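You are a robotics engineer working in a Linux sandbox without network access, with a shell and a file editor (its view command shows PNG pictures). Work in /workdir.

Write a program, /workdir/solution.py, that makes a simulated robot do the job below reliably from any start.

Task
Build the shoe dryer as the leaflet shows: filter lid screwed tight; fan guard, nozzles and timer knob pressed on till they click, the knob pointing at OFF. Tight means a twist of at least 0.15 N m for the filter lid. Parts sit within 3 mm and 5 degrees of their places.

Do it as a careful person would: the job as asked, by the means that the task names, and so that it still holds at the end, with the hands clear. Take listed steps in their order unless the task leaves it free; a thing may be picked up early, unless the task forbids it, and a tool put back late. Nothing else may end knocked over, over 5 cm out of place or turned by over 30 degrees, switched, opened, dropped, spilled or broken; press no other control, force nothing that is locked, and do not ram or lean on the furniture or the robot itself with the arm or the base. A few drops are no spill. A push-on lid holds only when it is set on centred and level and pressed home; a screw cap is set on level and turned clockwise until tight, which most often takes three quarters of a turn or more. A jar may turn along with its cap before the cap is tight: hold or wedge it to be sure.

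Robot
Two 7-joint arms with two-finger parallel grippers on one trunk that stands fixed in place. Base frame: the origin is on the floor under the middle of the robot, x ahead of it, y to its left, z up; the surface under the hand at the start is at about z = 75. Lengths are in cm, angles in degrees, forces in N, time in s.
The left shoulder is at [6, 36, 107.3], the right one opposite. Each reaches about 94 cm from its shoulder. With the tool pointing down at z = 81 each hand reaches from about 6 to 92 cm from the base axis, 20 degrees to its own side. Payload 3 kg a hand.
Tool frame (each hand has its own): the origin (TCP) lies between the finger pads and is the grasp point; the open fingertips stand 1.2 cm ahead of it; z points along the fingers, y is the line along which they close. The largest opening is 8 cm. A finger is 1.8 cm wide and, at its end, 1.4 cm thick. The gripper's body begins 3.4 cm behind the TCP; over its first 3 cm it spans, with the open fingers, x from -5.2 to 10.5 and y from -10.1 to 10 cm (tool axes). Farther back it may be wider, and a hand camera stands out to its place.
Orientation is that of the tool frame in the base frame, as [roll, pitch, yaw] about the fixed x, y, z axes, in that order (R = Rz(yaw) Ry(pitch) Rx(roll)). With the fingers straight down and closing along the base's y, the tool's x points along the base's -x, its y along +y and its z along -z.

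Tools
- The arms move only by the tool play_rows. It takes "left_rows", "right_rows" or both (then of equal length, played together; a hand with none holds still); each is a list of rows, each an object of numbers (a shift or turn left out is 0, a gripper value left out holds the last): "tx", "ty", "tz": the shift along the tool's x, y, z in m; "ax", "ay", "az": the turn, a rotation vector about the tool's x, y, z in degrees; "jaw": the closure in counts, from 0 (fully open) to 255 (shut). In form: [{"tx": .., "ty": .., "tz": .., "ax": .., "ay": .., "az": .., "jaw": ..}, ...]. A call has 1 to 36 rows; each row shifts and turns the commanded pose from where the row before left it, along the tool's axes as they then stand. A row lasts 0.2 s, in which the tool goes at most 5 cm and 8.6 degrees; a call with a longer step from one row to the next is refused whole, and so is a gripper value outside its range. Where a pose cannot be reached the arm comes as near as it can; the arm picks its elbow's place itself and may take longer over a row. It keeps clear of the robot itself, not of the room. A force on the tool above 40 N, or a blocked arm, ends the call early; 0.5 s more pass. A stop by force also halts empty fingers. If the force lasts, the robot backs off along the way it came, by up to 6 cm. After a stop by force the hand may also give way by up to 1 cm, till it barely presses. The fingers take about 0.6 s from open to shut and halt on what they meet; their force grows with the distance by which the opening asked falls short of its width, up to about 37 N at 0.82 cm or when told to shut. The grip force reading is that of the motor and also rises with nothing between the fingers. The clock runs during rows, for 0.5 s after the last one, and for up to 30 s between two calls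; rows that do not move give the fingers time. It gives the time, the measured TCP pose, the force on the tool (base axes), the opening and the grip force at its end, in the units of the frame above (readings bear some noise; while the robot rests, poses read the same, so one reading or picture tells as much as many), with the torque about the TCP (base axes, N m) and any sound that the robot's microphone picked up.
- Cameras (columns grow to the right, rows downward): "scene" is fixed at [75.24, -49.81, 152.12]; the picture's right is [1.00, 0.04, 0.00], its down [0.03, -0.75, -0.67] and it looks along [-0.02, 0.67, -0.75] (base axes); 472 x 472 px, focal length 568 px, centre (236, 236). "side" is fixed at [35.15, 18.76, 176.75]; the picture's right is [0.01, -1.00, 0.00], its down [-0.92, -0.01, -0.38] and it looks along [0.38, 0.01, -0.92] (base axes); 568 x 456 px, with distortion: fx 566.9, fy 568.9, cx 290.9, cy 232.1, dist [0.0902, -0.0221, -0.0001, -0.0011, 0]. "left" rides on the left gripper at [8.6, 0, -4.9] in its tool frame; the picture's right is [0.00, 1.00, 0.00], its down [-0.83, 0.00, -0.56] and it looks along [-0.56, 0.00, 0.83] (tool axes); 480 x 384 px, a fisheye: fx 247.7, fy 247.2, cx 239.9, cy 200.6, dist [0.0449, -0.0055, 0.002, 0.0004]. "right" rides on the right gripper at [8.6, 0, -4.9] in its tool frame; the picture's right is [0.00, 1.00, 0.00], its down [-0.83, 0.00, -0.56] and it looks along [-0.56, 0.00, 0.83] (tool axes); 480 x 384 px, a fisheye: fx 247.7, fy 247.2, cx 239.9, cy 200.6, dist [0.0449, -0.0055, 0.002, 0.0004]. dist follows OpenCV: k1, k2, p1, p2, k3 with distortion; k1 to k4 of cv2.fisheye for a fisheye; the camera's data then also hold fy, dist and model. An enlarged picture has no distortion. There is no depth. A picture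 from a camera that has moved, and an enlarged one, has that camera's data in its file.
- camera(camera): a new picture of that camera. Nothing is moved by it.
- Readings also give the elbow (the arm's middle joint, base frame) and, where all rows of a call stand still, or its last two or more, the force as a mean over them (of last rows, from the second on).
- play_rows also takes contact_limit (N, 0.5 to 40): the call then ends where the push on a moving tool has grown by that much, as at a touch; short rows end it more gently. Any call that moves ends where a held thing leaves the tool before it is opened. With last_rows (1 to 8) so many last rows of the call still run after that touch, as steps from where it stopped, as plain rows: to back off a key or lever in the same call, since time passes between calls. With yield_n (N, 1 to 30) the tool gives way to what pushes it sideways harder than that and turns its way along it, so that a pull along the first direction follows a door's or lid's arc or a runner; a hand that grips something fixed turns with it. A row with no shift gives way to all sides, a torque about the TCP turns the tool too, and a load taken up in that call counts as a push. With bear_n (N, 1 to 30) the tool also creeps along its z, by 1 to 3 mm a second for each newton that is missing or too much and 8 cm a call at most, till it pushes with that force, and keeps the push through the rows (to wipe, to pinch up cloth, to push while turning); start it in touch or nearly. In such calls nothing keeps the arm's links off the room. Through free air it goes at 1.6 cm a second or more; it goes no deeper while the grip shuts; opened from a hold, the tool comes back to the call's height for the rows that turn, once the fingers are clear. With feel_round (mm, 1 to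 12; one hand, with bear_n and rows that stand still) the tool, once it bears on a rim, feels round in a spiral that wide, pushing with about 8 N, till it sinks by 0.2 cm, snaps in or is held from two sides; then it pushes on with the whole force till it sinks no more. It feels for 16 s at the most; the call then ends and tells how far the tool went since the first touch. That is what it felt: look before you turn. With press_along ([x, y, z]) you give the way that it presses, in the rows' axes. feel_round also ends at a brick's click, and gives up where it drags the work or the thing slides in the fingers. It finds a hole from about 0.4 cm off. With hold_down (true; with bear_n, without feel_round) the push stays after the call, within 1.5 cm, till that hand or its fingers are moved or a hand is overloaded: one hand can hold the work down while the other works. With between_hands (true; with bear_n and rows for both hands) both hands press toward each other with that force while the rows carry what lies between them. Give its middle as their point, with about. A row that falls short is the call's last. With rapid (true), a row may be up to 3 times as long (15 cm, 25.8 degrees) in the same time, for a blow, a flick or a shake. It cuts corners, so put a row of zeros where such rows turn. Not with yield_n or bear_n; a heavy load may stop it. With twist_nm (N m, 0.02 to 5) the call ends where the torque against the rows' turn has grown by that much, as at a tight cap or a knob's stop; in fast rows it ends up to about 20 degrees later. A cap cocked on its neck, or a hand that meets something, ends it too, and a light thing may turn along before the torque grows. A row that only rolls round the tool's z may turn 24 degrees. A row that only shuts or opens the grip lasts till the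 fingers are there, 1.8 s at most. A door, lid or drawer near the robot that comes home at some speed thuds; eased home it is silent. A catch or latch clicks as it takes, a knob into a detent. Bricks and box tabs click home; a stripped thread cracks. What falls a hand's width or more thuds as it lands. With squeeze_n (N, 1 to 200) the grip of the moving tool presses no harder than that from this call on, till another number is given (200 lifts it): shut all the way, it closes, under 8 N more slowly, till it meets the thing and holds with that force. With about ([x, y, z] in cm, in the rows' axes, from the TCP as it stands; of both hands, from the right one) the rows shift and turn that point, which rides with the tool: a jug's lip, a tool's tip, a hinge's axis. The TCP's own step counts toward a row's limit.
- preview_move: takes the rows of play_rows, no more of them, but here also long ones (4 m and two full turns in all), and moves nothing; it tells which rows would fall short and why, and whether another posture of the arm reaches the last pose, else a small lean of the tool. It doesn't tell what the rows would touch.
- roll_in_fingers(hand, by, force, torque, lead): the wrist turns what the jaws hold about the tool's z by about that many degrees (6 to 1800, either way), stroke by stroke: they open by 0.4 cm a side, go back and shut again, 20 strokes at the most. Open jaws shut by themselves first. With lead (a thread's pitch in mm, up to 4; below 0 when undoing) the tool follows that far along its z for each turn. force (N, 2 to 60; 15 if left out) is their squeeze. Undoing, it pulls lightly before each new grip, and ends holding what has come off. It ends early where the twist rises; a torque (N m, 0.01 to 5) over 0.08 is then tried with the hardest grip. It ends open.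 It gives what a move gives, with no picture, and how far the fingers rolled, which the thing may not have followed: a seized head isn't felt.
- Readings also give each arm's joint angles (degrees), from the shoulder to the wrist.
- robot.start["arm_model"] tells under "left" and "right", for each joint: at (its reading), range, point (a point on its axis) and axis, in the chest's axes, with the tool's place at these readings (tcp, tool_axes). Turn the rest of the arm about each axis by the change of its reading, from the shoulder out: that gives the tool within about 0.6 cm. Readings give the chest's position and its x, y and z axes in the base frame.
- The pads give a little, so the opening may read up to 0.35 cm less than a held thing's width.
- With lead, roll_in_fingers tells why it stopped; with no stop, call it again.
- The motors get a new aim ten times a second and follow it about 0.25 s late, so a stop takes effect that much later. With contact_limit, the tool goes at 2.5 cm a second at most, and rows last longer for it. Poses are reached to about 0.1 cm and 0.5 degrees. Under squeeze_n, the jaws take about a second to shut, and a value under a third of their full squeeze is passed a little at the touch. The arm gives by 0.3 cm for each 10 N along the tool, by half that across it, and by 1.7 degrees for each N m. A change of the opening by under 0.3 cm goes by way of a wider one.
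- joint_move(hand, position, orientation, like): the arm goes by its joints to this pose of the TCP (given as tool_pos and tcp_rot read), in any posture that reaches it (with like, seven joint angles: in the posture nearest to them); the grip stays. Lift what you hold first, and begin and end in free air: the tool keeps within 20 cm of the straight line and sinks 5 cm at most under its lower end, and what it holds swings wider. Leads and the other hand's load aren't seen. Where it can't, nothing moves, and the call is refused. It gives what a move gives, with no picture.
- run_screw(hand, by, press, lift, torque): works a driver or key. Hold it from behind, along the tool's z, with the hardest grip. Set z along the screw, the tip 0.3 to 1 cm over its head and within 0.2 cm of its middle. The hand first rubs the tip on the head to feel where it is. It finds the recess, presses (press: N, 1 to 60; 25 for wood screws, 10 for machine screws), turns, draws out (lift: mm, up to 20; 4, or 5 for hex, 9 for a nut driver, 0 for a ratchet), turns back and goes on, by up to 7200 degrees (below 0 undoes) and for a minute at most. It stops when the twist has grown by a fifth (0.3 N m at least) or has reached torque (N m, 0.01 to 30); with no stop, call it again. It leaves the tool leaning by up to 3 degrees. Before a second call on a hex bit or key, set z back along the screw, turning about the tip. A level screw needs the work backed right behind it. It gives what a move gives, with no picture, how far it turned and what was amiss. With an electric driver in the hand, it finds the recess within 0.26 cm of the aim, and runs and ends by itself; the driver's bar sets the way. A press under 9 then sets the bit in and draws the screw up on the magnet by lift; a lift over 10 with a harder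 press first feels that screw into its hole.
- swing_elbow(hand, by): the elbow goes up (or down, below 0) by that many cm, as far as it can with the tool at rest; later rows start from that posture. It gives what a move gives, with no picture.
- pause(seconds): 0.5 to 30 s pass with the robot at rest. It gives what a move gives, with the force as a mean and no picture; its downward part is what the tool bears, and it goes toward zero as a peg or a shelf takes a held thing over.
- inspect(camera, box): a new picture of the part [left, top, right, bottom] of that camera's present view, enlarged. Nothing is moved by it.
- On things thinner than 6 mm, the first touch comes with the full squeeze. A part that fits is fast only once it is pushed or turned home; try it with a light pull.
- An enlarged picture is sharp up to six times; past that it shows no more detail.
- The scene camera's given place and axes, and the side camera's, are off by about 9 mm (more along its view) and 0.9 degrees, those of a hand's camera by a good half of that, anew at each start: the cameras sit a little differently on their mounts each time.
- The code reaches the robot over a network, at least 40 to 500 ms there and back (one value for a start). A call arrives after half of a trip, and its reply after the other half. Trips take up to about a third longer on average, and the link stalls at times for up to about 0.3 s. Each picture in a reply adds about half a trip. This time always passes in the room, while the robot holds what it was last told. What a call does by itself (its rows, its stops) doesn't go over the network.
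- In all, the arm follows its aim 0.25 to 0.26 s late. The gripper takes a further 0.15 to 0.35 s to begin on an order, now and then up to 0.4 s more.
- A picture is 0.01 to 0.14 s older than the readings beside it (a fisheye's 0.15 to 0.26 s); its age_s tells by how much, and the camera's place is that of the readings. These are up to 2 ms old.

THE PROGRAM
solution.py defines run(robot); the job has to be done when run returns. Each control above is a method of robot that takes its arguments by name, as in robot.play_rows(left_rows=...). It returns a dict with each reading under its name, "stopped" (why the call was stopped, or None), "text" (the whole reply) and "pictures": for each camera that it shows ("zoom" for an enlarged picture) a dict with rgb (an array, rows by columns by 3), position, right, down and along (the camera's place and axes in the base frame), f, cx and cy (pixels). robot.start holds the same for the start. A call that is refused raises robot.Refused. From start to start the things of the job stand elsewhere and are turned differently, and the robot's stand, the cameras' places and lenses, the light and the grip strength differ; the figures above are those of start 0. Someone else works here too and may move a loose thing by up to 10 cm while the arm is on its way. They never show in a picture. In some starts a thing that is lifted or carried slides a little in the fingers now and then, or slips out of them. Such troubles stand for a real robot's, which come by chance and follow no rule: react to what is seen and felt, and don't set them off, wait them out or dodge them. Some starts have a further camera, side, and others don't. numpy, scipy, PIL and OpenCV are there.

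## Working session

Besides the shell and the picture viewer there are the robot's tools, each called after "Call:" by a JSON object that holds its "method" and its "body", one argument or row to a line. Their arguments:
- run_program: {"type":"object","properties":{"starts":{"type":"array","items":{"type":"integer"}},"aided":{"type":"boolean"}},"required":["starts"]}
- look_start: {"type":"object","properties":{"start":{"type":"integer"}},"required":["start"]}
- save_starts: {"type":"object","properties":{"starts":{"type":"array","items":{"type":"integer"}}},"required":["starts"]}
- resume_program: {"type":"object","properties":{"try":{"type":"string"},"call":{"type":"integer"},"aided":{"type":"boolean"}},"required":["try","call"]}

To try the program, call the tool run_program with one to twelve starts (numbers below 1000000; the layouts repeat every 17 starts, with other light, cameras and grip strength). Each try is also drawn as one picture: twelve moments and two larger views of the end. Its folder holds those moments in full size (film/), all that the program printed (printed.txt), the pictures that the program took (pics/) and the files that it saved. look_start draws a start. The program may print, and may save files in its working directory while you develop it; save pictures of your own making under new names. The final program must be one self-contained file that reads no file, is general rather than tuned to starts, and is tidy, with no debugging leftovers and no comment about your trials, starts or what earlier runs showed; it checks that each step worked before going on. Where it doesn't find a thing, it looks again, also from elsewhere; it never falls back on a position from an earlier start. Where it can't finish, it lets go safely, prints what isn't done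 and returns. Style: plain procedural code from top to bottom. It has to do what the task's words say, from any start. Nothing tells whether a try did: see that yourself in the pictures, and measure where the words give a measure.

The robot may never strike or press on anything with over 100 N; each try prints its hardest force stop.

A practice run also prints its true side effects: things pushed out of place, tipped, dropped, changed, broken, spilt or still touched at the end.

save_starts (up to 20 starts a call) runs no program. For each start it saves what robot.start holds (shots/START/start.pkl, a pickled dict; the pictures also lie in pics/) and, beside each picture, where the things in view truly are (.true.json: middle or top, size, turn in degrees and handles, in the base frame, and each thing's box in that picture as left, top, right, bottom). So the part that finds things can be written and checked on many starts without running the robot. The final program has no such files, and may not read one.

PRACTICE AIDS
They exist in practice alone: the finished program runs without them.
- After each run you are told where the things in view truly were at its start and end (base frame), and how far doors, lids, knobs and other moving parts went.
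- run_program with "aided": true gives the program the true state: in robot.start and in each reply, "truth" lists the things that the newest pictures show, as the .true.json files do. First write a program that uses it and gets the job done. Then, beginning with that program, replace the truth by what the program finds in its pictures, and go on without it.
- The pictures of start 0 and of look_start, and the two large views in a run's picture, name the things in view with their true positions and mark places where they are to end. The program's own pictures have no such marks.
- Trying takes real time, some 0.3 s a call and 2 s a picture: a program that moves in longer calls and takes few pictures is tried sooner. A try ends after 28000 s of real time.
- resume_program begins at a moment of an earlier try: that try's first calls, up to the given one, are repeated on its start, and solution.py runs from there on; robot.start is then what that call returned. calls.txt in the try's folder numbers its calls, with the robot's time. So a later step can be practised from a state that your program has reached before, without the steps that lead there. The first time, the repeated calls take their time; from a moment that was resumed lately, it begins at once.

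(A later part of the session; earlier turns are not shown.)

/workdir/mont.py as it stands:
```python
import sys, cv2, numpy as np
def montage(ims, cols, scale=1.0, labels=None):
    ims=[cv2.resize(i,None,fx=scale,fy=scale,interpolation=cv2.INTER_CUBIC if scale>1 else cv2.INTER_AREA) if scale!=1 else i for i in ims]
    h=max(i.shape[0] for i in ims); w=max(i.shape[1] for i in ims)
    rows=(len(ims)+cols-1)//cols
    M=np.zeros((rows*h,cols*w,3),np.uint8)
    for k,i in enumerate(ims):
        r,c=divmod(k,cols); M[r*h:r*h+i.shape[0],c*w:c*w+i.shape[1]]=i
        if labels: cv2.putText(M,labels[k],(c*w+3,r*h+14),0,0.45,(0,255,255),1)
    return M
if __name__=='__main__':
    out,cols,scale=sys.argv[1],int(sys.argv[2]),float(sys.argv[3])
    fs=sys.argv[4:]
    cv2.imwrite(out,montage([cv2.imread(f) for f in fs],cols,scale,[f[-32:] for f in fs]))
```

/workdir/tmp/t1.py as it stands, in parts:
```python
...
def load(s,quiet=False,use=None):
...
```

```bash
cd /workdir; cat src/e_find.py src/f_job.py; cat dev.py build.py
```

```text
# ---------------------------------------------------------------- finding things

OVERVIEW = ("left", np.array([66.0, 22.0, 108.0]), TOOL_DOWN)
LEFT_VIEW = ("left", np.array([68.0, 48.0, 102.0]), TOOL_DOWN)
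RIGHT_VIEW = ("right", np.array([68.0, -8.0, 102.0]), tilted(10, 0))


def look(hand):
    act("pause", seconds=0.5)
    return develop(S.robot.camera(camera=hand)["pictures"][hand], hand, tool(hand), opening_of(hand))


def look_closely(pic, point, radius):
    """An enlarged picture round a point, from where `pic` was taken."""
    middle = project(pic, point)
    half = pic.focal[0] * radius / np.linalg.norm(point - pic.position) * np.array([1.25, 1.0])
    raw = S.robot.inspect(camera=pic.hand, box=[float(v) for v in np.r_[middle - half, middle + half]])["pictures"]["zoom"]
    return develop(raw, pic.hand, pic.tool, opening_of(pic.hand))


def view_of(hand, target, spin, roll, tilt, distance):
    axes = tilted(spin, tilt) @ turn([roll, 0, 0])
    return hand, target - axes @ (distance * np.array([-0.37, 0, 0.93]) + [8.6, 0, -4.9]), axes


def look_from(hand, position, axes):
    """A picture from this pose, or from as much higher as the hand needs to be clear."""
    positions = position + np.outer(np.arange(0, 16, 2), UP)
    room = pose_costs(hand, positions, np.array([axes] * len(positions)), *bulk(hand, 8.0))[1].min(1)
    travel(hand, positions[room.clip(None, 2.5).argmax()], axes, None if S.held else 8.0)
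    return look(hand)


def base_views(hand):
    if hand == "left":
        return [view_of(hand, on_deck((0, 0)), *angles) for angles in ((-10, -22, 0, 24), (10, 22, 0, 24))]
    return [view_of(hand, on_deck((-2, -6)), *angles) for angles in ((0, -26, 0, 28), (40, 20, 22, 29))]


def find_base():
    """Finds the base's place to a few millimetres. Gives the picture."""
    for shift in ((0, 0, 0), (-6, -10, 4), (-6, 12, 4), (8, 0, 0)):
        pic = look_from(OVERVIEW[0], OVERVIEW[1] + shift, OVERVIEW[2])
        base, match = match_base(pic)
        if match > 0.5:
            S.base = base
            balance(pic)
            return pic
    raise Mishap("the base is not in sight")


def get_bearings():
    """Finds the base, the wall, the leaflet and the parts, and measures the cameras' mounts on the base."""
    pics = [find_base()]
    S.leaflet = match_leaflet(pics)[0]
    pics += [look_from(*view) for view in base_views("left") + [LEFT_VIEW, RIGHT_VIEW] + base_views("right")]
    if fit_base(pics[:3] + pics[5:], (1.2, 0.8, 0.45, 0.3, 0.2, 0.12, 0.1), True) < 0.6:
        raise Mishap("the base's marks do not fit the pictures")
    S.leaflet = match_leaflet(pics[:5])[0]
    wall, match = match_wall(pics[3:4])
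    S.wall = wall[1] if match > 0.6 else S.wall
    S.fixtures = []
    find_parts(pics)
    tubes = [part.foot for part in S.parts if part.kind == "tube" and part.level == TRAY]
    for foot in tubes:
        mate = min(tubes, key=lambda other: abs(np.linalg.norm(other - foot) - 6.2)) - foot
        if 5 < np.linalg.norm(mate) < 7.5:
            S.fixtures.append(block(foot + mate / 2, TRAY + 2.8, 0, (5.5, 2.3), np.degrees(np.arctan2(mate[1], mate[0]))))
        else:
            S.fixtures.append(block(foot, TRAY + 2.8, 3.0))


def level_under(pics, kind, foot):
    """The height of what a part stands on: the deck, a wooden tray or the table."""
    if (abs((foot - on_deck((0, 0))) @ turn(S.base[2] * UP))[:2] < BASE_HALF).all():
        return DECK
    ring = np.r_[foot[:2], TRAY] + turn(np.outer(np.arange(0, 360, 10), UP))[:, 0] * (width_of(kind) / 2 + 0.5)
    red, _, blue = np.log(np.concatenate([colours(pic, ring) for pic in pics]) + 0.04).T
    return TRAY if (red - blue > 0.35).sum() > 0.4 * (abs(red - blue) < 0.25).sum() else TABLE


def locate(part, pics):
    """Fits the pose of a part that stands on something. Gives the share of its outline that was seen."""
    part.level = level_under(pics, part.kind, part.foot)
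    found = fit(pics, part.kind, np.r_[part.foot[:2], part.level], UP, np.diag([0.4, 0.4, 0.001]), np.eye(3)[:2] * 0.001)
    part.foot = found.foot
    return found.share


def find_arrow(pic, foot, axis):
    """The way in which the white triangle on the knob points, and how well it matches."""
    ticks = np.arange(-1.8, 1.81, 0.04)
    u, v = np.meshgrid(ticks, ticks, indexing="ij")
    first = unit(np.cross([0, 1, 0], axis))
    frame = np.array([first, np.cross(axis, first)])
    light = colours(pic, foot + height_of("knob") * axis + np.dstack([u, v]) @ frame).min(-1)
    on_top = (np.hypot(u, v) < 1.4) & np.isfinite(light)
    if on_top.sum() < 2000:
        return first, 0.0
    light = np.where(on_top, light, np.median(light[on_top])).astype(np.float32)
    angles, scores = np.radians(np.arange(0, 360, 1.0)), []
    for c, s in zip(np.cos(angles), np.sin(angles)):
        along, across = (c * u + s * v)[6:-6, 6:-6], (c * v - s * u)[6:-6, 6:-6]
        triangle = ramp(np.minimum(along + 0.1, 0.93 * (0.565 * (1.3 - along) / 1.4 - abs(across))), -0.04, 0.04)
        scores.append(cv2.matchTemplate(light, triangle.astype(np.float32), cv2.TM_CCOEFF_NORMED).max())
    best = angles[np.argmax(scores)]
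    return np.array([np.cos(best), np.sin(best)]) @ frame, max(scores)


def find_parts(pics):
    """Replaces what is known of the loose parts by what these pictures show."""
    S.parts = [part for part in S.parts if part.place is not None]
    wanted = {kind: sum(step[0] == kind for step in STEPS) - sum(part.kind == kind for part in S.parts) for kind in JOINS}
    feet = np.stack(np.meshgrid(np.arange(38, 98, 0.4), np.arange(-21, S.wall - 1, 0.4), [TRAY - 0.2]), -1).reshape(-1, 3)
    feet = feet[gaps(feet[:, None], np.zeros(1), obstacles([])[2:3])[:, 0] > 1]
    feet[(abs((feet - on_deck((0, 0))) @ turn(S.base[2] * UP))[:, :2] < BASE_HALF).all(1), 2] = DECK
    found = []
    for kind in [kind for kind in JOINS if wanted[kind]]:
        for _, foot, axis in search(pics, kind, feet, np.tile(UP, (len(feet), 1)), wanted[kind] + 4):
            part = Record(kind=kind, foot=foot, axis=axis, arrow=np.array([1.0, 0, 0]), place=None)
            near = sorted(pics, key=lambda pic: np.linalg.norm(pic.position - foot))[:4]
            share = locate(part, near)
            found.append((rate(near, kind, part.foot[None], part.axis[None])[0] + 0.3 * share, part))
    for rating, part in sorted(found, key=lambda entry: -entry[0]):
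        clash = any(np.linalg.norm((part.foot - other.foot)[:2]) < (width_of(part.kind) + width_of(other.kind)) / 2 - 0.5
                    for other in S.parts)
        if rating > 0.6 and wanted[part.kind] and not clash:
            wanted[part.kind] -= 1
            S.parts.append(part)
            if part.kind == "knob":
                part.arrow = max((find_arrow(pic, part.foot, UP) for pic in pics), key=lambda arrow: arrow[1])[0]


def survey():
    views = [OVERVIEW, LEFT_VIEW, RIGHT_VIEW]
    find_parts([look_from(*view) for view in (views if S.working != "right" else views[::-1])])


# ---------------------------------------------------------------- the job

def held_pose(hand):
    position, axes = tool(hand)
    return position + axes @ S.held.foot, axes @ S.held.axis


def read_arrow(pic, foot, axis):
    return find_arrow(look_closely(pic, foot + height_of("knob") * axis, 2.2), foot, axis)


def take(pick):
    hand, part = pick.hand, pick.part
    travel(hand, pick.position + HOVER * UP, pick.axes, pick.opening)
    pic, expected = look(hand), part.foot
    if locate(part, [pic]) < 0.45:
        raise Mishap(f"the {part.kind} is no longer where it was")
    if part.kind == "knob":
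        part.arrow = read_arrow(pic, part.foot, UP)[0]
    position = pick.position + part.foot - expected
    steer(hand, position, pick.axes, PAD, UP, (3.0, 0.05, 0, 0, 0), 0.12)
    if tool(hand)[0][2] > position[2] + 0.6:
        raise Mishap(f"the hand met something on its way down to the {part.kind}")
    play(hand, [{"jaw": 255}], squeeze_n=200)
    if abs(opening_of(hand) - width_of(part.kind) + 0.1) > 0.4:
        play(hand, [{"jaw": jaw(pick.opening)}])
        raise Mishap(f"the fingers did not close on the {part.kind}")
    S.held = hold_of(part, *tool(hand))
    S.held.part, S.held.width = part, opening_of(hand)
    go(hand, tool(hand)[0] + HOVER * UP, pick.axes, step=1.0)


def check_hold(pic):
    """Measures how far the part has slid down, and perhaps turned, between the fingers. Gives the
    share of its outline that was seen."""
    kind, (position, axes) = S.held.part.kind, pic.tool
    foot, axis = held_pose(pic.hand)
    pivot, slides = dot(position + axes @ PAD - foot, axis), np.arange(0, min(height_of(kind), 3.4), 0.55)
    across, closing = unit(np.cross(axes[:, 1], UP)), axes[:, 1]
    slid = [fit([pic], kind, foot - slide * UP, axis, np.array([across * 0.001, closing * 0.001, UP * 0.3]),
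                np.array([closing, across]) * 0.001, pivot, 0.4) for slide in slides]
    turned = [fit([pic], kind, foot + pivot * (axis - tipped) - slide * UP, tipped,
                  np.array([across * 0.2, closing * 0.001, UP * 0.3]), np.array([closing * 3, across * 0.001]), pivot, 0.4)
              for slide in slides for tipped in turn(np.outer([-16, -7, 0, 7, 16], closing)) @ axis]
    slid, turned = (max(fits, key=lambda found: found.support) for fits in (slid, turned))
    best = turned if turned.support > 1.25 * slid.support + 25 else slid
    if best.share > 0.45:
        S.held.foot, S.held.axis = (best.foot - position) @ axes, best.axis @ axes
        if kind == "knob":
            arrow, match = read_arrow(pic, best.foot, best.axis)
            S.held.arrow = arrow @ axes if match > 0.8 else S.held.arrow
    return best.share


def carry(hand, goal):
    """Brings the held part over a goal and looks at it. Gives the tool's pose at the goal."""
    part = S.held.part
    pose = place_option(hand, part, S.held, goal)
    if np.isfinite(pose.cost):
        aside = unit(pose.axes[:, 0] * [1, 1, 0]) * (2.5 if part.kind == "tube" else 0)
        travel(hand, pose.position + goal.rise * UP + aside, pose.axes)
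        pic = look(hand)
        if check_hold(pic) < 0.45 and goal.place is not None:
            raise Mishap(f"the {part.kind} lies askew in the fingers")
        if goal.place is not None and S.trusting and not base_in_place(pic):
            S.trusting = False
            raise Mishap("the base seems to have moved")
        pose = place_option(hand, part, S.held, goal, pose.axes)
    if not np.isfinite(pose.cost):
        raise Mishap(f"the {part.kind} cannot be set down as it is held")
    return pose


def let_go(hand):
    """Opens the fingers and lifts the hand. Gives a picture of the part."""
    part = S.held.part
    part.foot, part.axis = held_pose(hand)
    S.held = None
    play(hand, [{"jaw": jaw(open_width(part.kind))}])
    position, axes = tool(hand)
    go(hand, position + HOVER * UP, axes, step=1.5)
    return look(hand)


def put_aside(hand, spot):
    part, pose = S.held.part, carry(hand, spot)
    if not steer(hand, pose.position, pose.axes, S.held.foot, UP, (1.5, 0.8), 0.3):
        shift_by(hand, -2 * UP, 2.5)
    pic = let_go(hand)
    part.axis = UP
    if locate(part, [pic]) < 0.45:
        raise Mishap(f"the {part.kind} did not stay where it was put")
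    if part.kind == "knob":
        part.arrow = read_arrow(pic, part.foot, UP)[0]


def above_seat(hand, goal):
    return held_pose(hand)[0][2] - goal.foot[2]


def engage(hand, goal, pose):
    """Leads the held part into or over its mate. Where it lands on the rim, it tries a little aside."""
    for aside in [(0, 0), (0.2, 0), (-0.2, 0), (0, 0.2), (0, -0.2), (0.4, 0), (-0.4, 0)]:
        mouth = pose.position + goal.entry * UP + (pose.axes[:, :2] @ aside) * [1, 1, 0]
        touch = steer(hand, mouth, pose.axes, S.held.foot, UP, (1.1, 0.6, 0.45, 0.35, 0.25, 0.2), 0.05)
        if touch or shift_by(hand, -above_seat(hand, goal) * UP, 4):
            bear(hand, 5, yield_n=2)
        if above_seat(hand, goal) < goal.entry - 0.4:
            return
        shift_by(hand, 1.2 * UP, 8)
    raise Mishap(f"the {S.held.part.kind} did not find its way on")


def press_home(hand, goal):
    kind = S.held.part.kind
    join = JOINS[kind]
    for force in (min(join.push, 8), join.push, join.push, join.push + 4, join.push + 7):
        if above_seat(hand, goal) > 0.9:
            shift_by(hand, -above_seat(hand, goal) * UP, 4)
        bear(hand, force, yield_n=3)
        if above_seat(hand, goal) < 0.4 and (S.clicked if join.clicks else S.reply[hand + "_contact_force"][2] > 2.5):
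            return
    raise Mishap(f"the {kind} did not go home")


def screw_tight(hand):
    """Turns the lid till the twist rises. If that comes early, the lid is cocked and is undone."""
    start = tool(hand)[0][2]
    for _ in range(3):
        if "twist" in (act("roll_in_fingers", hand=hand, by=1800, force=20, torque=0.25, lead=1.25) or ""):
            if start - tool(hand)[0][2] > LID_TRAVEL / 2:
                return
            break
    act("roll_in_fingers", hand=hand, by=-1800, force=20, lead=-1.25)
    raise Mishap("the lid did not get tight")


def fit_on(hand, goal):
    part, pose = S.held.part, carry(hand, goal)
    join, S.clicked = JOINS[part.kind], False
    engage(hand, goal, pose)
    if part.kind != "collar":
        press_home(hand, goal)
    if part.kind == "lid":
        screw_tight(hand)
    pic = let_go(hand)
    seat = on_deck(goal.place, join.seat - LID_TRAVEL * (part.kind == "lid"))
    found = fit([pic], part.kind, seat, UP, np.diag([0.1, 0.1, 0.1]), np.eye(3)[:2] * 0.001)
    if found.share < join.shows or np.linalg.norm(found.foot - seat) > 0.5:
        raise Mishap(f"the {part.kind} is not in its place")
    part.foot, part.axis, part.level, part.place = seat, UP, seat[2], goal.place
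    if part.kind == "knob":
        part.arrow = read_arrow(pic, found.foot, UP)[0]


def withdraw():
    """Gets the working hand up and empty, whatever it was doing."""
    hand = S.working
    if hand is None:
        return
    if S.held and abs(opening_of(hand) - S.held.width) > 0.6:
        S.held = None
    if shift_by(hand, min(HOVER, 110 - tool(hand)[0][2]) * UP, 15) and S.held:
        let_go(hand)
    if S.held:
        put_aside(hand, min(free_spots(S.held.part), key=lambda spot: place_option(hand, S.held.part, S.held, spot).cost))


def install(kind, place):
    troubled, S.trusting, S.failed = False, True, []
    for _ in range(14):
        try:
            if troubled:
                withdraw()
                survey()
            troubled = False
            goal, parts = goal_for(kind, place), [part for part in S.parts if part.kind == kind and part.place is None]
            if not parts:
                raise Mishap(f"no {kind} is in sight")
            plan = plan_transfer(parts, goal)
            S.failed.append(plan.pick)
            take(plan.pick)
            if plan.goal is goal:
                return fit_on(plan.pick.hand, goal)
            put_aside(plan.pick.hand, plan.goal)
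        except Mishap as mishap:
            print(f"Trying again, as {mishap}.")
            troubled = True
    raise Mishap(f"the {kind} could not be fitted")


def run(robot):
    S.robot, S.reply, S.held, S.working, S.clicked, S.failed = robot, robot.start, None, "right", False, []
    S.shoulder = {hand: np.add(robot.start["arm_model"][hand]["point"][0], robot.start["chest position"]) for hand in SIDES}
    S.mount = {hand: np.zeros(6) for hand in SIDES}
    S.white = {hand: np.float32(170) for hand in SIDES}
    S.base, S.leaflet, S.wall, S.parts = None, np.array([88.0, 22.0, 0.0]), 63.0, []
    S.fixtures = [block((70, 20), TRAY + height_of("tube"), 0, (99, 99))]
    try:
        get_bearings()
        for kind, place in STEPS:
            install(kind, place)
        park(S.working)
    except Mishap as mishap:
        print(f"Not done: {mishap}.")


# ================================================================ development only
import pickle as _pk, traceback as _tb
np.set_printoptions(precision=2, suppress=True, linewidth=200)
_L = open('log.txt', 'w'); _D = []; _T = Record(truth=[], n=0)
_NM = {'fan wheel':'wheel','fan guard':'guard','air filter':'filter','air tube':'tube','drip collar':'collar','nozzle':'nozzle'}
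def _log(*a):
    print(f"{S.reply['clock']:6.1f} #{_T.n}", *a, file=_L, flush=True)
def _true(kind, foot, axis):
    mid = foot + height_of(kind) / 2 * axis
    c = [t for t in _T.truth if _NM.get(t['name']) == kind]
    if not c: return ''
    t = min(c, key=lambda t: np.linalg.norm(mid - t['centre']))
    return f"est-true {mid - t['centre']} tilt est {angle_between(axis, UP):.1f} true {t['tilt']}"
class _Robot:
    def __init__(s, r): s.r = r; s.start = r.start; s.Refused = r.Refused
    def __getattr__(s, name):
        def f(**k):
            r = getattr(s.r, name)(**k); _T.n += 1
            if r.get('pictures'):
                _T.truth = r.get('truth', []); _T.raw = list(r['pictures'].values())[0]
            if name not in ('camera', 'inspect', 'pause', 'preview_move'):
                h = k.get('hand') or ('left' if 'left_rows' in k else 'right')
                o = {a: b for a, b in k.items() if not a.endswith('_rows') and a not in ('press_along', 'hand')}
                ex = [l for l in r['text'].split('\n') if not l.startswith(('stop', 'clock', 'left', 'right', 'chest'))]
                rows = k.get(h + '_rows', [])
                if name == 'swing_elbow': o['elbow'] = r[h + '_elbow']
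                if set(o) - {'contact_limit'} or r['stopped'] or ex or (len(rows) == 1 and set(rows[0]) == {'jaw'}):
                    _log('   ', name[:4], h[0], len(rows), o, np.array(r[h + '_tool_pos']), np.array(r[h + '_tcp_rot']), 'F', np.array(r[h + '_contact_force']), 'open', r[h + '_opening'], (r['stopped'] or '')[:110], ex or '')
            return r
        return f
def _wrap(name, after=None, before=None):
    f = globals()[name]
    def g(*a, **k):
        if before: before(*a, **k)
        out = f(*a, **k)
        if after: after(out, *a, **k)
        return out
    globals()[name] = g
def _keep(pic, *a, **k):
    raw = dict(_T.raw); raw['rgb'] = cv2.imencode('.png', raw['rgb'])[1]
    _D.append(_pk.dumps(dict(n=_T.n, raw=raw, hand=pic.hand, tool=pic.tool, opening=opening_of(pic.hand), truth=_T.truth,
                   S={k: v for k, v in vars(S).items() if k not in ('robot', 'reply')})))
_wrap('look', _keep); _wrap('look_closely', _keep)
_wrap('plan_transfer', lambda p, *a, **k: _log('PLAN', p.pick.part.kind, p.pick.hand, 'at', p.pick.part.foot, 'spin %.0f' % lean_and_spin(p.pick.axes)[1], 'tilt', p.pick.grip[0], 'roll %.0f' % np.degrees(np.arcsin(p.pick.axes[2, 1])), 'open %.1f' % p.pick.opening, 'cost %.1f/%.1f' % (p.pick.cost, p.cost), 'to', p.goal.place, p.goal.foot))
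_wrap('find_parts', lambda o, pics: _log('FOUND', 'base', S.base, 'leaflet', S.leaflet, 'wall', S.wall, [f"{p.kind[:2]} {p.foot[0]:.1f} {p.foot[1]:.1f} {p.foot[2]:.1f}" + ('' if p.axis[2] > .9 else str(p.axis)) for p in S.parts if p.place is None]))
_wrap('fit', lambda o, pics, kind, foot, axis, *a, **k: len(pics) == 1 and not (S.held and S.held.part.kind == kind) and _log('  fit', kind, o.foot, 'moved', o.foot - foot, 'turned %.1f' % angle_between(axis, o.axis), 'share %.2f' % o.share, _true(kind, o.foot, o.axis)))
_wrap('fit_base', lambda o, *a, **k: _log('  base', S.base, 'share %.2f' % o))
_wrap('find_arrow', lambda o, *a: _log('  arrow %.1f' % (np.degrees(np.arctan2(o[0][1], o[0][0])) - S.base[2]), 'match %.2f' % o[1]))
_wrap('place_option', lambda o, hand, part, hold, goal, near=None: near is not None and _log('  place', o.position, 'spin %.0f' % lean_and_spin(o.axes)[1], 'cost %.1f' % o.cost, 'goal', goal.foot))
_wrap('travel', lambda o, hand, p, R, *a: _log('  travelled', hand, p, 'err', tool(hand)[0] - p, '%.1f' % np.degrees(Rotation.from_matrix(R.T @ tool(hand)[1]).magnitude()), np.array(S.reply[hand + '_joint angles']).round()))
_wrap('let_go', before=lambda hand, *a: _log('  let go', held_pose(hand)[0], 'clicked', S.clicked))
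_wrap('check_hold', lambda o, pic: _log('  hold', S.held.part.kind, 'changed', S.held.foot - _T.foot, 'turned %.1f' % angle_between(S.held.axis, _T.axis), 'share %.2f' % o, _true(S.held.part.kind, *held_pose(pic.hand))), lambda pic: vars(_T).update(foot=S.held.foot, axis=S.held.axis))
_wrap('steer', lambda o, hand, p, R, point, away, stages, tol: _log('  steered', 'touch' if o else '', 'calls', _T.n - _T.n0, 'err', tool(hand)[0] + tool(hand)[1] @ point - p - R @ point), lambda *a: vars(_T).update(n0=_T.n))
_wrap('engage', lambda o, hand, goal, pose: _log('  engaged', held_pose(hand)[0] - goal.foot))
_wrap('press_home', lambda o, hand, goal: _log('  home', held_pose(hand)[0] - goal.foot))
_Mishap = Mishap
class Mishap(_Mishap):
    def __init__(s, m): super().__init__(m); _log('MISHAP', m)
_run = run
def run(robot):
    try: _run(_Robot(robot))
    except Exception: _tb.print_exc(); _tb.print_exc(file=_L)
    finally:
        _pk.dump(_D, open('data.pkl', 'wb')); _log('END'); _L.close()
import glob,sys
src=''.join(open(f).read() for f in sorted(glob.glob('/workdir/src/[a-z]_*.py')))
open('/workdir/sol_lib.py','w').write(src)
if 'dev' in sys.argv: open('/workdir/solution.py','w').write(src+open('/workdir/dev.py').read())
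if 'final' in sys.argv: open('/workdir/solution.py','w').write(src)
```

View /workdir/start0/pics/000_side.png

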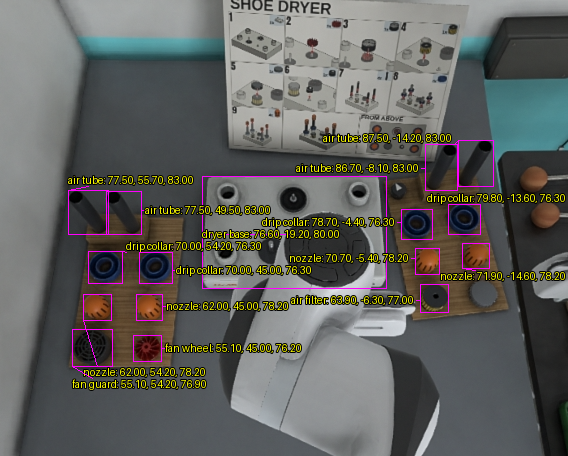

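```bash
cd /workdir; ls; ls runs; ls tmp; cat lg.py tmp/ld.py tmp/dry.py; ls runs/010_start18 runs/010_start18/film | head -60
```

```text
build.py
dev.py
e1.py
e2.py
e3.py
e4.py
e5.py
e6.py
lg.py
lib0.py
mont.py
pics
runs
shots
sol_lib.py
solution.py
src
start0
tmp
vis0.py
002_start0
003_start0
004_start0
005_start0
006_start0
007_start0
008_start1
008_start10
008_start11
008_start15
008_start3
008_start4
008_start6
008_start8
009_start0
009_start3
009_start5
010_start17
010_start18
010_start21
010_start31
P.pkl
P3.pkl
P4.pkl
a.png
arm.py
b.png
ba2.py
ba3.py
ba4.py
ba_base.py
dbg.py
dry.py
lay.py
ld.py
m.png
o1.txt
o2.txt
ov.py
src_old
src_v1
t1.py
t10.py
t11.py
t12.py
t13.py
t14.py
t15.py
t16.py
t17.py
t18.py
t19.py
t2.py
t20.py
t21.py
t22.py
t23.py
t24.py
t25.py
t3.py
t4.py
t5.py
t6.py
t7.py
t8.py
t9.py
top.py
v1.py
import sys,re
f,a,b=sys.argv[1],float(sys.argv[2]),float(sys.argv[3]); skip=sys.argv[4].split(',') if len(sys.argv)>4 else []
for l in open(f'/workdir/runs/{f}/log.txt'):
    try: t=float(l.split()[0])
    except: continue
    if not a<=t<=b or any(s in l for s in skip): continue
    l=re.sub(r'stopped in row (\d+) \(\w+ hand\): ',r'STOP\1 ',l); l=re.sub(r'the force on the tool changed.*?(\[|$)',r'touch \1',l); l=re.sub('; the commanded.*','',l)
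    l=re.sub(r'\s+',' ',l).replace('[ ','[').replace(' ]',']').replace("'",'').replace('contact_limit','cl').replace('est-true','e')
    print(l[:230])
import sys,time,pickle; sys.path.insert(0,'/workdir')
from sol_lib import *
import sol_lib
np.set_printoptions(precision=2, suppress=True, linewidth=170)
NM={'fan wheel':'wheel','fan guard':'guard','air filter':'filter','air tube':'tube','drip collar':'collar','nozzle':'nozzle'}
def shots(run): return {d['n']:d for d in map(pickle.loads,pickle.load(open(f'/workdir/runs/{run}/data.pkl','rb')))}
def use(d):
    vars(S).update(pickle.loads(pickle.dumps(d['S'])))
def pic_of(d,state=True):
    if state: use(d)
    raw=dict(d['raw']); raw['rgb']=cv2.imdecode(raw['rgb'],1)
    return develop(raw,d['hand'],d['tool'],d['opening'])
def true_near(d,kind,p):
    c=[t for t in d['truth'] if NM.get(t['name'])==kind]
    return min(c,key=lambda t:np.linalg.norm(np.array(t['centre'])-p))
# kinematic dry run of planner and routes over the layouts
from ld import *
import json
def layout(s):
    st=pickle.load(open(f'/workdir/shots/{s}/start.pkl','rb')); th=json.load(open(f'/workdir/shots/{s}/pics/000_scene.true.json'))['things']
    import t13; t13.layout(s); S.failed=[]; S.held=None; S.working=None
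def way(hand,end,opening):
    S.reply={hand+'_opening':opening}
    if S.working not in (hand,None):
        o=S.working; S.working=None; way(o,(PARKED[o],TOOL_DOWN),opening); S.reply={hand+'_opening':opening}
    S.working=hand
    r=route(hand,POSE[hand],end,*bulk(hand,opening)); POSE[hand]=end; return len(r)
def desc(pl):
    pk=pl.pick; l,sp=lean_and_spin(pk.axes); return f"{pk.part.kind[:2]}{'>'if pl.goal.place is None else ''} {pk.hand[0]}{sp:.0f}/{pk.grip[0]:.0f}:{pl.cost:.1f}"
POSE={}
if __name__=='__main__':
  for s in map(int,sys.argv[1:]):
    layout(s); t0=time.time(); out=[]; POSE.update({h:(PARKED[h],TOOL_DOWN) for h in SIDES})
    for kind,place in STEPS:
        for k in range(6):
            g=goal_for(kind,place)
            try:
                pl=plan_transfer([p for p in S.parts if p.kind==kind and p.place is None],g); pk=pl.pick; p=pk.part; out.append(desc(pl))
                way(pk.hand,(pk.position+HOVER*UP,pk.axes),pk.opening)
                S.held=hold_of(p,pk.position,pk.axes); S.held.part=p
                o=place_option(pk.hand,p,S.held,pl.goal)
                way(pk.hand,(o.position+pl.goal.rise*UP+unit(o.axes[:,0]*[1,1,0])*2.5*(p.kind=='tube'),o.axes),width_of(p.kind))
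                p.arrow=o.axes@S.held.arrow; POSE[pk.hand]=(o.position+HOVER*UP,o.axes); S.held=None
            except Mishap as e: out.append('!!'+str(e)); S.held=None; S.failed.append(pk); continue
            p.foot=pl.goal.foot; p.level=p.foot[2]
            if pl.goal is g:
                p.place=place; p.foot=on_deck(place,JOINS[kind].seat); break
    print(s,'|'.join(o for o in out if '>' in o or '!' in o or float(o.split(':')[1])>3),round(time.time()-t0),flush=True)
runs/010_start18:
calls.txt
data.pkl
film
film.png
log.txt
pics
printed.txt
solution.py

runs/010_start18/film:
00_0s.png
01_23s.png
02_67s.png
03_90s.png
04_114s.png
05_142s.png
06_202s.png
07_250s.png
08_311s.png
09_443s.png
10_609s.png
11_700s.png
```

```bash
cd /workdir; grep -n -B6 -A3 "slipped\|left the tool" runs/009_start5/log.txt | cut -c1-250 | head -60; echo; for r in 009_start0 009_start3 009_start5 010_start17 010_start18 010_start21 010_start31; do echo == $r; grep -c PLAN runs/$r/log.txt; grep MISHAP runs/$r/log.txt | cut -c1-90 | head -8; done; ls -la --time-style=full-iso runs/010_start17 runs/010_start31 | head -30
```

```text
76- 246.0 #119 PLAN knob left at [77.56 -0.94 75.5 ] spin 66 tilt 0 roll -5 open 4.3 cost 1.8/2.1 to (-5.0, -4.5) [72.63 19.1  80.8 ]
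77- 258.5 #121   travelled left [77.54 -0.93 84.2 ] err [-0.12  0.11  0.07] 0.3 [30. 63. -6. 54.  5. 58. 91.]
78- 259.6 #123   fit knob  [77.51 -0.94 75.5 ] moved [-0.06  0.   -0.  ] turned 0.0 share 0.75 
79- 259.6 #124   arrow 21.2 match 0.98
80- 261.0 #126     play l 9 {'contact_limit': 5} [77.61 -1.12 77.06] [-175.1    0.1 -113.8] F [-0.2 -0.4 -0.8] open 4.29  
81- 264.2 #128     play l 1 {'squeeze_n': 30} [77.45 -0.89 77.2 ] [-174.6   -0.2 -114.3] F [-0.2  1.1  0.1] open 2.97  
82: 265.8 #129     play l 8 {} [77.56 -0.93 83.56] [-174.9    0.  -113.8] F [-0.8  0.2 -1.7] open 0.0 stopped in row 8 (left hand): the held thing left the tool; the commanded pose is now the measured one 
83: 268.1 #129 MISHAP the knob slipped out
84- 268.1 #130     play l 1 {} [77.52 -0.9  83.54] [-175.1    0.  -113.8] F [0.9 0.3 1. ] open 7.97  
85- 276.2 #134   travelled left [ 66.  22. 108.] err [-0.06 -0.02  0.04] 0.2 [ 18.  11.  -5. 102.   1.  66.  12.]
86- 280.5 #138   travelled left [ 68.  48. 102.] err [-0.07  0.05  0.06] 0.5 [  1.  17. -14. 104.   4.  59. -13.]
--
226- 614.6 #373   fit nozzle  [83.52 11.54 94.16] moved [ 0.04  0.03 -0.13] turned 0.0 share 0.99 est-true [ 0.02 -0.06 -0.05] tilt est 0.0 true 1
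227- 614.6 #373 PLAN nozzle left at [62.1  -3.62 75.5 ] spin -24 tilt 6 roll 0 open 5.2 cost 0.0/0.1 to (5.8, 12.2) [83.31 35.7  94.3 ]
228- 618.7 #375   travelled left [62.08 -3.6  85.7 ] err [-0.15 -0.39  0.27] 0.4 [ 11.  41.  28.  99. -28.  42.  29.]
229- 619.7 #377   fit nozzle  [62.1  -3.62 75.5 ] moved [-0.01 -0.    0.  ] turned 0.0 share 0.88 est-true [-0.   -0.02 -0.01] tilt est 0.0 true 0
230- 622.5 #381     play l 9 {'contact_limit': 5} [62.05 -3.51 78.71] [179.8   5.9 156. ] F [ 0.6 -0.5  0.1] open 5.15  
231- 624.9 #382     play l 1 {'squeeze_n': 30} [62.03 -3.48 78.66] [179.8   5.9 156. ] F [ 0.6  0.2 -0.1] open 3.73  
232: 630.6 #385     play l 12 {} [ 73.6   18.11 102.15] [180.    5.9 169. ] F [ 0.2  1.7 -1.6] open 0.0 stopped in row 8 (left hand): the held thing left the tool; the commanded pose is now the measured one ['heard: thud']
233: 632.8 #385 MISHAP the nozzle slipped out
234- 632.8 #386     play l 1 {} [ 73.54  17.85 102.21] [-179.7    5.9  168.9] F [ 0.2 -0.1 -0.3] open 8.01  
235- 637.0 #389     play l 1 {} [ 66.04  21.98 108.11] [179.6  -0.2 179.9] F [0.1 0.7 0.6] open 8.01  
236- 637.7 #389   travelled left [ 66.  22. 108.] err [ 0.04 -0.02  0.11] 0.5 [-11.  13.  26. 102.  -6.  67.  17.]

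== 009_start0
23
 685.4 #322 MISHAP no clear way for the left arm
 720.5 #339 MISHAP no clear way for the left arm
 751.3 #357 MISHAP no clear way for the left arm
 782.2 #375 MISHAP no clear way for the left arm
 816.0 #393 MISHAP no clear way for the left arm
 847.2 #411 MISHAP no clear way for the left arm
 877.5 #429 MISHAP no clear way for the left arm
 911.5 #447 MISHAP no clear way for the left arm
== 009_start3
9
 480.9 #235 MISHAP the left arm did not get there: stopped in row 11 (left hand): the arm 
 506.7 #251 MISHAP no tube is in sight
 531.3 #267 MISHAP no tube is in sight
 554.1 #283 MISHAP no tube is in sight
 578.1 #299 MISHAP no tube is in sight
 602.4 #315 MISHAP no tube is in sight
 626.7 #331 MISHAP no tube is in sight
 649.5 #347 MISHAP no tube is in sight
== 009_start5
23
 268.1 #129 MISHAP the knob slipped out
 632.8 #385 MISHAP the nozzle slipped out
 664.1 #408 MISHAP the nozzle is no longer where it was
 695.7 #431 MISHAP the nozzle is no longer where it was
 730.7 #454 MISHAP the nozzle is no longer where it was
 765.7 #477 MISHAP the nozzle is no longer where it was
 798.2 #500 MISHAP the nozzle is no longer where it was
 830.3 #523 MISHAP the nozzle is no longer where it was
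== 010_start17
25
== 010_start18
16
 144.0 #91 MISHAP the hand met something on its way down to the filter
 225.5 #139 MISHAP the filter is not in its place
 265.0 #164 MISHAP the filter is no longer where it was
 593.5 #315 MISHAP the right arm did not get there: stopped in row 8 (right hand): the for
 598.3 #318 MISHAP the right arm did not get there: stopped in row 5 (left hand): the forc
 637.0 #342 MISHAP the knob is no longer where it was
 690.9 #373 MISHAP the knob cannot be set down as it is held
== 010_start21
5
 179.9 #111 MISHAP the filter is not in its place
 431.1 #176 MISHAP the lid did not get tight
 435.1 #177 MISHAP no clear way for the left arm
 439.3 #178 MISHAP no clear way for the left arm
 443.6 #179 MISHAP no clear way for the left arm
 446.2 #180 MISHAP no clear way for the left arm
 447.5 #181 MISHAP no clear way for the left arm
 449.1 #182 MISHAP no clear way for the left arm
== 010_start31
19
runs/010_start17:
total 20340
drwxr-xr-x  4 agent agent     4096 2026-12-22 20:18:19.316183915 +0000 .
drwxr-xr-x 23 agent agent     4096 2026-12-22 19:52:46.370253984 +0000 ..
-rw-r--r--  1 agent agent    12002 1970-01-01 00:00:00.000000000 +0000 calls.txt
-rw-r--r--  1 agent agent 19482358 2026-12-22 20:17:50.384185215 +0000 data.pkl
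drwxr-xr-x  2 agent agent     4096 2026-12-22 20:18:19.264183918 +0000 film
-rw-r--r--  1 agent agent  1206040 1970-01-01 00:00:00.000000000 +0000 film.png
-rw-r--r--  1 agent agent    37441 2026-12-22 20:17:50.384185215 +0000 log.txt
drwxr-xr-x  2 agent agent     4096 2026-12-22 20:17:48.147326915 +0000 pics
-rw-r--r--  1 agent agent        0 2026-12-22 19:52:46.923676580 +0000 printed.txt
-rw-r--r--  1 agent agent    63243 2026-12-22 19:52:46.375087918 +0000 solution.py

runs/010_start31:
total 17396
drwxr-xr-x  4 agent agent     4096 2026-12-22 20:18:52.228182437 +0000 .
drwxr-xr-x 23 agent agent     4096 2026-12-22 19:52:46.370253984 +0000 ..
-rw-r--r--  1 agent agent    11048 1970-01-01 00:00:00.000000000 +0000 calls.txt
-rw-r--r--  1 agent agent 16486385 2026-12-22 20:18:20.280183872 +0000 data.pkl
drwxr-xr-x  2 agent agent     4096 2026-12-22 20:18:52.108182443 +0000 film
-rw-r--r--  1 agent agent  1199121 1970-01-01 00:00:00.000000000 +0000 film.png
-rw-r--r--  1 agent agent    32665 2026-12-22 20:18:20.280183872 +0000 log.txt
drwxr-xr-x  2 agent agent     4096 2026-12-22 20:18:17.284730365 +0000 pics
-rw-r--r--  1 agent agent        0 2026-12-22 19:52:46.340252759 +0000 printed.txt
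-rw-r--r--  1 agent agent    63243 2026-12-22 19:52:45.787306616 +0000 solution.py
```

```bash
cd /workdir; grep -h "roll [lr]" runs/010_start*/log.txt runs/009_start*/log.txt runs/008_start*/log.txt 2>/dev/null| cut -c1-420 | head -30; python3 lg.py 010_start21 180 436 travelled | head -40
```

```text
 185.1 #129     roll l 0 {'by': 1800, 'force': 20, 'torque': 0.25, 'lead': 1.25} [71.49 23.16 85.47] [-179.4    0.4   13.3] F [0.3 0.1 0.2] open 7.2 the twist at the wrist rose to the torque asked for ['fingers rolled: 1052.0', 'strokes: 8']
 365.6 #227     roll l 0 {'by': 1800, 'force': 20, 'torque': 0.25, 'lead': 1.25} [70.   24.23 85.39] [-179.5    0.4   12.6] F [0.3 0.6 0.4] open 7.18 the twist at the wrist rose to the torque asked for ['fingers rolled: 1052.0', 'strokes: 8']
 282.6 #175     roll l 0 {'by': 1800, 'force': 20, 'torque': 0.25, 'lead': 1.25} [69.44 29.74 85.65] [179.8   0.   20.7] F [ 0.2  0.  -0.4] open 7.11 the twist at the wrist rose to the torque asked for ['fingers rolled: 1052.0', 'strokes: 8']
 360.5 #176     roll l 0 {'by': -1800, 'force': 20, 'lead': -1.25} [69.45 29.65 86.02] [-179.3   -0.3  -58.8] F [-0.1 -1.  -0.5] open 7.1  ['fingers rolled: -1000.0', 'strokes: 6']
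 240.0 #140     roll l 0 {'by': 1800, 'force': 20, 'torque': 0.25, 'lead': 1.25} [72.07 26.36 85.19] [-179.4   -0.1   21.6] F [-0.1 -0.7  0.2] open 7.05 the twist at the wrist rose to the torque asked for ['fingers rolled: 1051.0', 'strokes: 8']
 219.1 #118     roll l 0 {'by': 1800, 'force': 20, 'torque': 0.25, 'lead': 1.25} [71.5  23.12 85.31] [-179.9    0.2  -50.8] F [ 0.4 -0.2  0.1] open 7.15  ['fingers rolled: 1100.0', 'strokes: 7']
 288.9 #119     roll l 0 {'by': 1800, 'force': 20, 'torque': 0.25, 'lead': 1.25} [71.52 23.13 85.29] [179.9  -0.9 100.3] F [0.2 0.5 0.7] open 7.1 the twist at the wrist rose to the torque asked for ['fingers rolled: 22.0', 'strokes: 2']
 197.9 #117     roll l 0 {'by': 1800, 'force': 20, 'torque': 0.25, 'lead': 1.25} [64.76 25.48 85.51] [179.6  -0.4  13.2] F [ 0.5 -0.5 -0.2] open 7.16 the twist at the wrist rose to the torque asked for ['fingers rolled: 1062.0', 'strokes: 8']
 163.9 #115     roll l 0 {'by': 1800, 'force': 20, 'torque': 0.25, 'lead': 1.25} [72.53 27.6  85.35] [180.   -0.2  17.9] F [ 0.4  0.7 -0.3] open 7.2 the twist at the wrist rose to the torque asked for ['fingers rolled: 1052.0', 'strokes: 8']
 204.9 #128 arrow 19.7 match 0.86 
 204.9 #128 arrow 66.7 match 0.49 
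 204.9 #128 arrow 22.7 match 0.85 
 204.9 #128 FOUND base [74.52 25.73 0.32] leaflet [89.05 21.37 -4.] wall 70.0 [no 67.0 2.2 75.5, no 68.2 62.4 75.5, no 68.2 53.1 75.5, no 67.1 -7.0 75.5, co 76.2 53.2 75.5, co 76.2 62.4 75.5, co 75.1 2.3 75.5, co 75.2 -6.9 75.5, f
 204.9 #128 PLAN filter left at [69.65 29.76 80.6] spin 12 tilt 0 roll 0 open 5.6 cost 0.0/0.0 to (-5.0, 4.0) [69.5 29.7 80.9] 
 221.3 #136 fit filter [69.23 29.57 80.6] moved [-0.41 -0.19 0.] turned 0.0 share 0.47 e [-0.27 -0.13 -0.3] tilt est 0.0 true 0 
 226.3 #138 steered calls 2 err [0.09 0.04 0.14] 
 226.3 #139 play l 1 {squeeze_n: 200} [69.32 29.62 83.03] [-180. 0. -167.7] F [-0.3 1.1 -0.1] open 4.33 
 234.5 #144 hold filter changed [-0.51 -0. -0.27] turned 2.3 share 0.96 e [0.18 -0.05 -0.09] tilt est 2.4 true 0 
 234.5 #144 place [69.2 29.84 83.07] spin -24 cost 0.1 goal [69.5 29.7 80.9] 
 238.3 #146 steered calls 2 err [-0. -0.02 0.55] 
 238.3 #147 play l 11 {cl: 4} [69.31 29.8 86.76] [-179.9 -2.2 155.9] F [2. -2.4 -0.6] open 4.33 STOP4 touch 
 240.0 #148 play l 4 {bear_n: 5, yield_n: 2} [69.31 29.82 86.15] [-179.9 -2.3 155.9] F [0.4 -0.9 0.4] open 4.33 
 241.6 #148 engaged [0.11 -0.02 3.08] 
 241.6 #149 play l 7 {cl: 4} [69.32 29.79 83.11] [-179.9 -2.3 155.9] F [0.2 0.3 0.7] open 4.33 STOP7 touch 
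 244.1 #150 play l 4 {bear_n: 6, yield_n: 3} [69.34 29.79 83.09] [180. -2. 155.9] F [-1.8 0.8 6.1] open 4.33 
 245.6 #150 home [0.15 -0.05 0.02] 
 245.6 #150 let go [69.65 29.65 80.92] clicked False 
 245.6 #151 play l 1 {} [69.33 29.79 83.09] [180. -2. 155.9] F [-0.1 -0.2 -0.4] open 5.65 
 250.3 #154 fit filter [69.52 29.69 80.88] moved [0.02 -0.01 -0.02] turned 0.0 share 0.65 e [0.02 -0.01 -0.02] tilt est 0.0 true 0 
 250.3 #154 PLAN lid left at [60.16 -7.06 75.5] spin 42 tilt 0 roll 0 open 6.0 cost 0.2/0.2 to (-5.0, 4.0) [69.5 29.7 84.27] 
 257.1 #159 fit lid [60.19 -7.03 75.5] moved [0.04 0.03 0.] turned 0.0 share 0.97 
 262.2 #161 steered calls 2 err [-0.02 -0. 0.06] 
 262.2 #162 play l 1 {squeeze_n: 200} [60.18 -7.02 77.01] [-179.8 0.2 -137.9] F [-0.3 0.7 -0.1] open 4.68 
 273.9 #169 hold lid changed [-0. 0. 0.] turned 0.0 share 0.98 
 273.9 #169 place [69.5 29.7 85.78] spin -24 cost 0.0 goal [69.5 29.7 84.27] 
 277.6 #171 steered calls 2 err [-0.02 -0.02 0.58] 
 277.6 #172 play l 4 {cl: 4} [69.47 29.71 85.79] [-180. -0.1 156.2] F [-0.6 0.1 0.6] open 4.68 STOP4 touch 
 279.5 #173 play l 4 {bear_n: 5, yield_n: 2} [69.47 29.71 85.79] [-179.9 0.2 155.7] F [-1.2 1.3 4.3] open 4.68 
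 281.1 #173 engaged [-0.03 0.01 0.01] 
 281.1 #174 play l 4 {bear_n: 4, yield_n: 3} [69.47 29.71 85.79] [-179.7 0.2 155.7] F [-0.7 0.7 3.9] open 4.68 
 282.6 #174 home [-0.03 0. 0.01] 
 282.6 #175 roll l 0 {by: 1800, force: 20, torque: 0.25, lead: 1.25} [69.44 29.74 85.65] [179.8 0. 20.7] F [0.2 0. -0.4] open 7.11 the twist at the wrist rose to the torque asked for [fingers rolled: 1052.0, strokes: 8] 
 360.5 #176 roll l 0 {by: -1800, force: 20, lead: -1.25} [69.45 29.65 86.02] [-179.3 -0.3 -58.8] F [-0.1 -1. -0.5] open 7.1 [fingers rolled: -1000.0, strokes: 6] 
 431.1 #176 MISHAP the lid did not get tight 
 435.1 #177 MISHAP no clear way for the left arm 
```

```bash
cd /workdir; grep -h " hold " runs/010_start*/log.txt | awk '{print $2,$4,$0}' | grep -v "turned 0.0" | cut -c1-200; python3 - <<'E'
import pickle
st=pickle.load(open('/workdir/shots/0/start.pkl','rb'))
print([k for k in st]); print(st['arm_model']['left']['range'], st['arm_model']['right']['range'])
E
cat tmp/t13.py | head -40; cat tmp/dbg.py
```

```text
#489 nozzle  786.5 #489   hold nozzle changed [-0.33  0.    0.21] turned 6.1 share 0.86 est-true [ 0.24 -0.1   0.17] tilt est 6.0 true 0
#71 guard  114.7 #71   hold guard changed [ 0.03 -0.   -0.08] turned 4.0 share 0.94 est-true [-0.05 -0.1   0.1 ] tilt est 3.9 true 0
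#197 filter  318.1 #197   hold filter changed [-0.37 -0.   -0.3 ] turned 1.3 share 0.99 est-true [ 0.09 -0.01 -0.01] tilt est 1.6 true 0
#144 filter  234.5 #144   hold filter changed [-0.51 -0.   -0.27] turned 2.3 share 0.96 est-true [ 0.18 -0.05 -0.09] tilt est 2.4 true 0
['stopped', 'text', 'clock', 'left_tool_pos', 'left_tcp_rot', 'left_contact_force', 'left_torque', 'left_opening', 'left_gripper_force', 'left_joint angles', 'left_elbow', 'right_tool_pos', 'right_tcp_rot', 'right_contact_force', 'right_torque', 'right_opening', 'right_gripper_force', 'right_joint angles', 'right_elbow', 'chest position', 'chest axes', 'pictures', 'arm_model']
[[-164.0, 164.0], [-99.0, 99.0], [-164.0, 164.0], [6.0, 174.0], [-164.0, 164.0], [-33.0, 179.0], [-209.0, 119.0]] [[-164.0, 164.0], [-99.0, 99.0], [-164.0, 164.0], [6.0, 174.0], [-164.0, 164.0], [-33.0, 179.0], [-209.0, 119.0]]
from t5 import *
import json
def layout(s):
    st=pickle.load(open(f'/workdir/shots/{s}/start.pkl','rb')); th=json.load(open(f'/workdir/shots/{s}/pics/000_scene.true.json'))['things']
    b=[t for t in th if t['name']=='dryer base'][0]; S.base=np.r_[b['centre'][:2],b['yaw']+90]
    S.mount={'left':np.zeros(6),'right':np.zeros(6)}; S.white={'left':np.float32(170),'right':np.float32(170)}
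    S.shoulder={h:np.array([6,36*k,107.3]) for h,k in SIDES.items()}
    pics=[develop(st['pictures'][h],h,(np.array(st[h+'_tool_pos']),Rotation.from_euler('xyz',st[h+'_tcp_rot'],degrees=True).as_matrix()),8) for h in SIDES]
    S.leaflet=match_leaflet(pics)[0]; S.wall=70 if s in (2,4,10) else 65
    S.parts=[Record(kind=k,foot=p,axis=UP,arrow=turn(UP*(s*97%360-180))[:,0],level=75.5,place=None) for k,p in truth_parts([{'r':{'truth':th}}])]
    tubes=[p.foot for p in S.parts if p.kind=='tube']; S.fixtures=[]
    for t in tubes:
        o=sorted(tubes,key=lambda q:np.linalg.norm(q-t))[1]-t
        S.fixtures.append(block(t+o/2,78.3,0,(5.5,2.3),np.degrees(np.arctan2(o[1],o[0]))))
def desc(pl):
    pk=pl.pick; l,sp=lean_and_spin(pk.axes); return f"{pk.part.kind[:2]}{'>'if pl.goal.place is None else ''} {pk.hand[0]}{sp:.0f}/{pk.grip[0]:.0f}:{pl.cost:.1f}"
if __name__=='__main__':
  for s in map(int,sys.argv[1:]):
    layout(s); t0=time.time(); out=[]
    for kind,place in STEPS:
        for k in range(6):
            g=goal_for(kind,place)
            try: pl=plan_transfer([p for p in S.parts if p.kind==kind and p.place is None],g)
            except Mishap as e: out.append('!!'+str(e)); break
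            p=pl.pick.part; out.append(desc(pl)); p.foot=pl.goal.foot; p.level=p.foot[2]
            if pl.goal is g:
                p.place=place; p.foot=on_deck(place,JOINS[kind].seat); break
    print(s,'|'.join(out),round(time.time()-t0),flush=True)
import sys; sys.path.insert(0,'/workdir')
import sol_lib as L
from sol_lib import *
from mont import montage
def crop(pic,kind,foot,axis,reach=0.15,size=240,half=None,label='',edges=True):
    mid=foot+SHAPES[kind][-1,1]/2*axis; c=project(pic,mid); d=np.linalg.norm(mid-camera_frame(pic)[0])
    if half is None:
        pts=project(pic,outline(SHAPES[kind],foot[None],axis[None],camera_frame(pic)[0],0.3)[0]); c=(pts.max(0)+pts.min(0))/2; half=(pts.max(0)-pts.min(0)).max()*0.68+3
    k=size/2/half; M=np.array([[k,0,size/2-k*(c[0]-.5)-.5],[0,k,size/2-k*(c[1]-.5)-.5]])
    im=pic.layers[...,:3].copy(); im[pic.layers[...,3]<500]+=(0.08,0,0.08)
    im=cv2.warpAffine((np.clip(im,0,1.3)/1.3)**0.8*255,M,(size,size),flags=cv2.INTER_CUBIC).clip(0,255).astype(np.uint8)[...,::-1].copy()
    X,N,s,w=find_edges(pic,kind,foot,axis,reach)
    T=lambda P: ((project(pic,P)-c)*k+size/2).astype(int)
    for q in T(X): cv2.circle(im,tuple(q),1,(0,255,0),-1) if not edges else im.__setitem__((np.clip(q[1],0,size-1),np.clip(q[0],0,size-1)),(0,255,0))
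    if edges:
        for q,ww in zip(T(X+s[:,None]*N),w):
            if ww>1: cv2.circle(im,tuple(q),1,(0,0,255) if ww>6 else (255,255,0),-1)
    cv2.putText(im,label,(2,12),0,0.42,(0,255,255),1)
    return im
```

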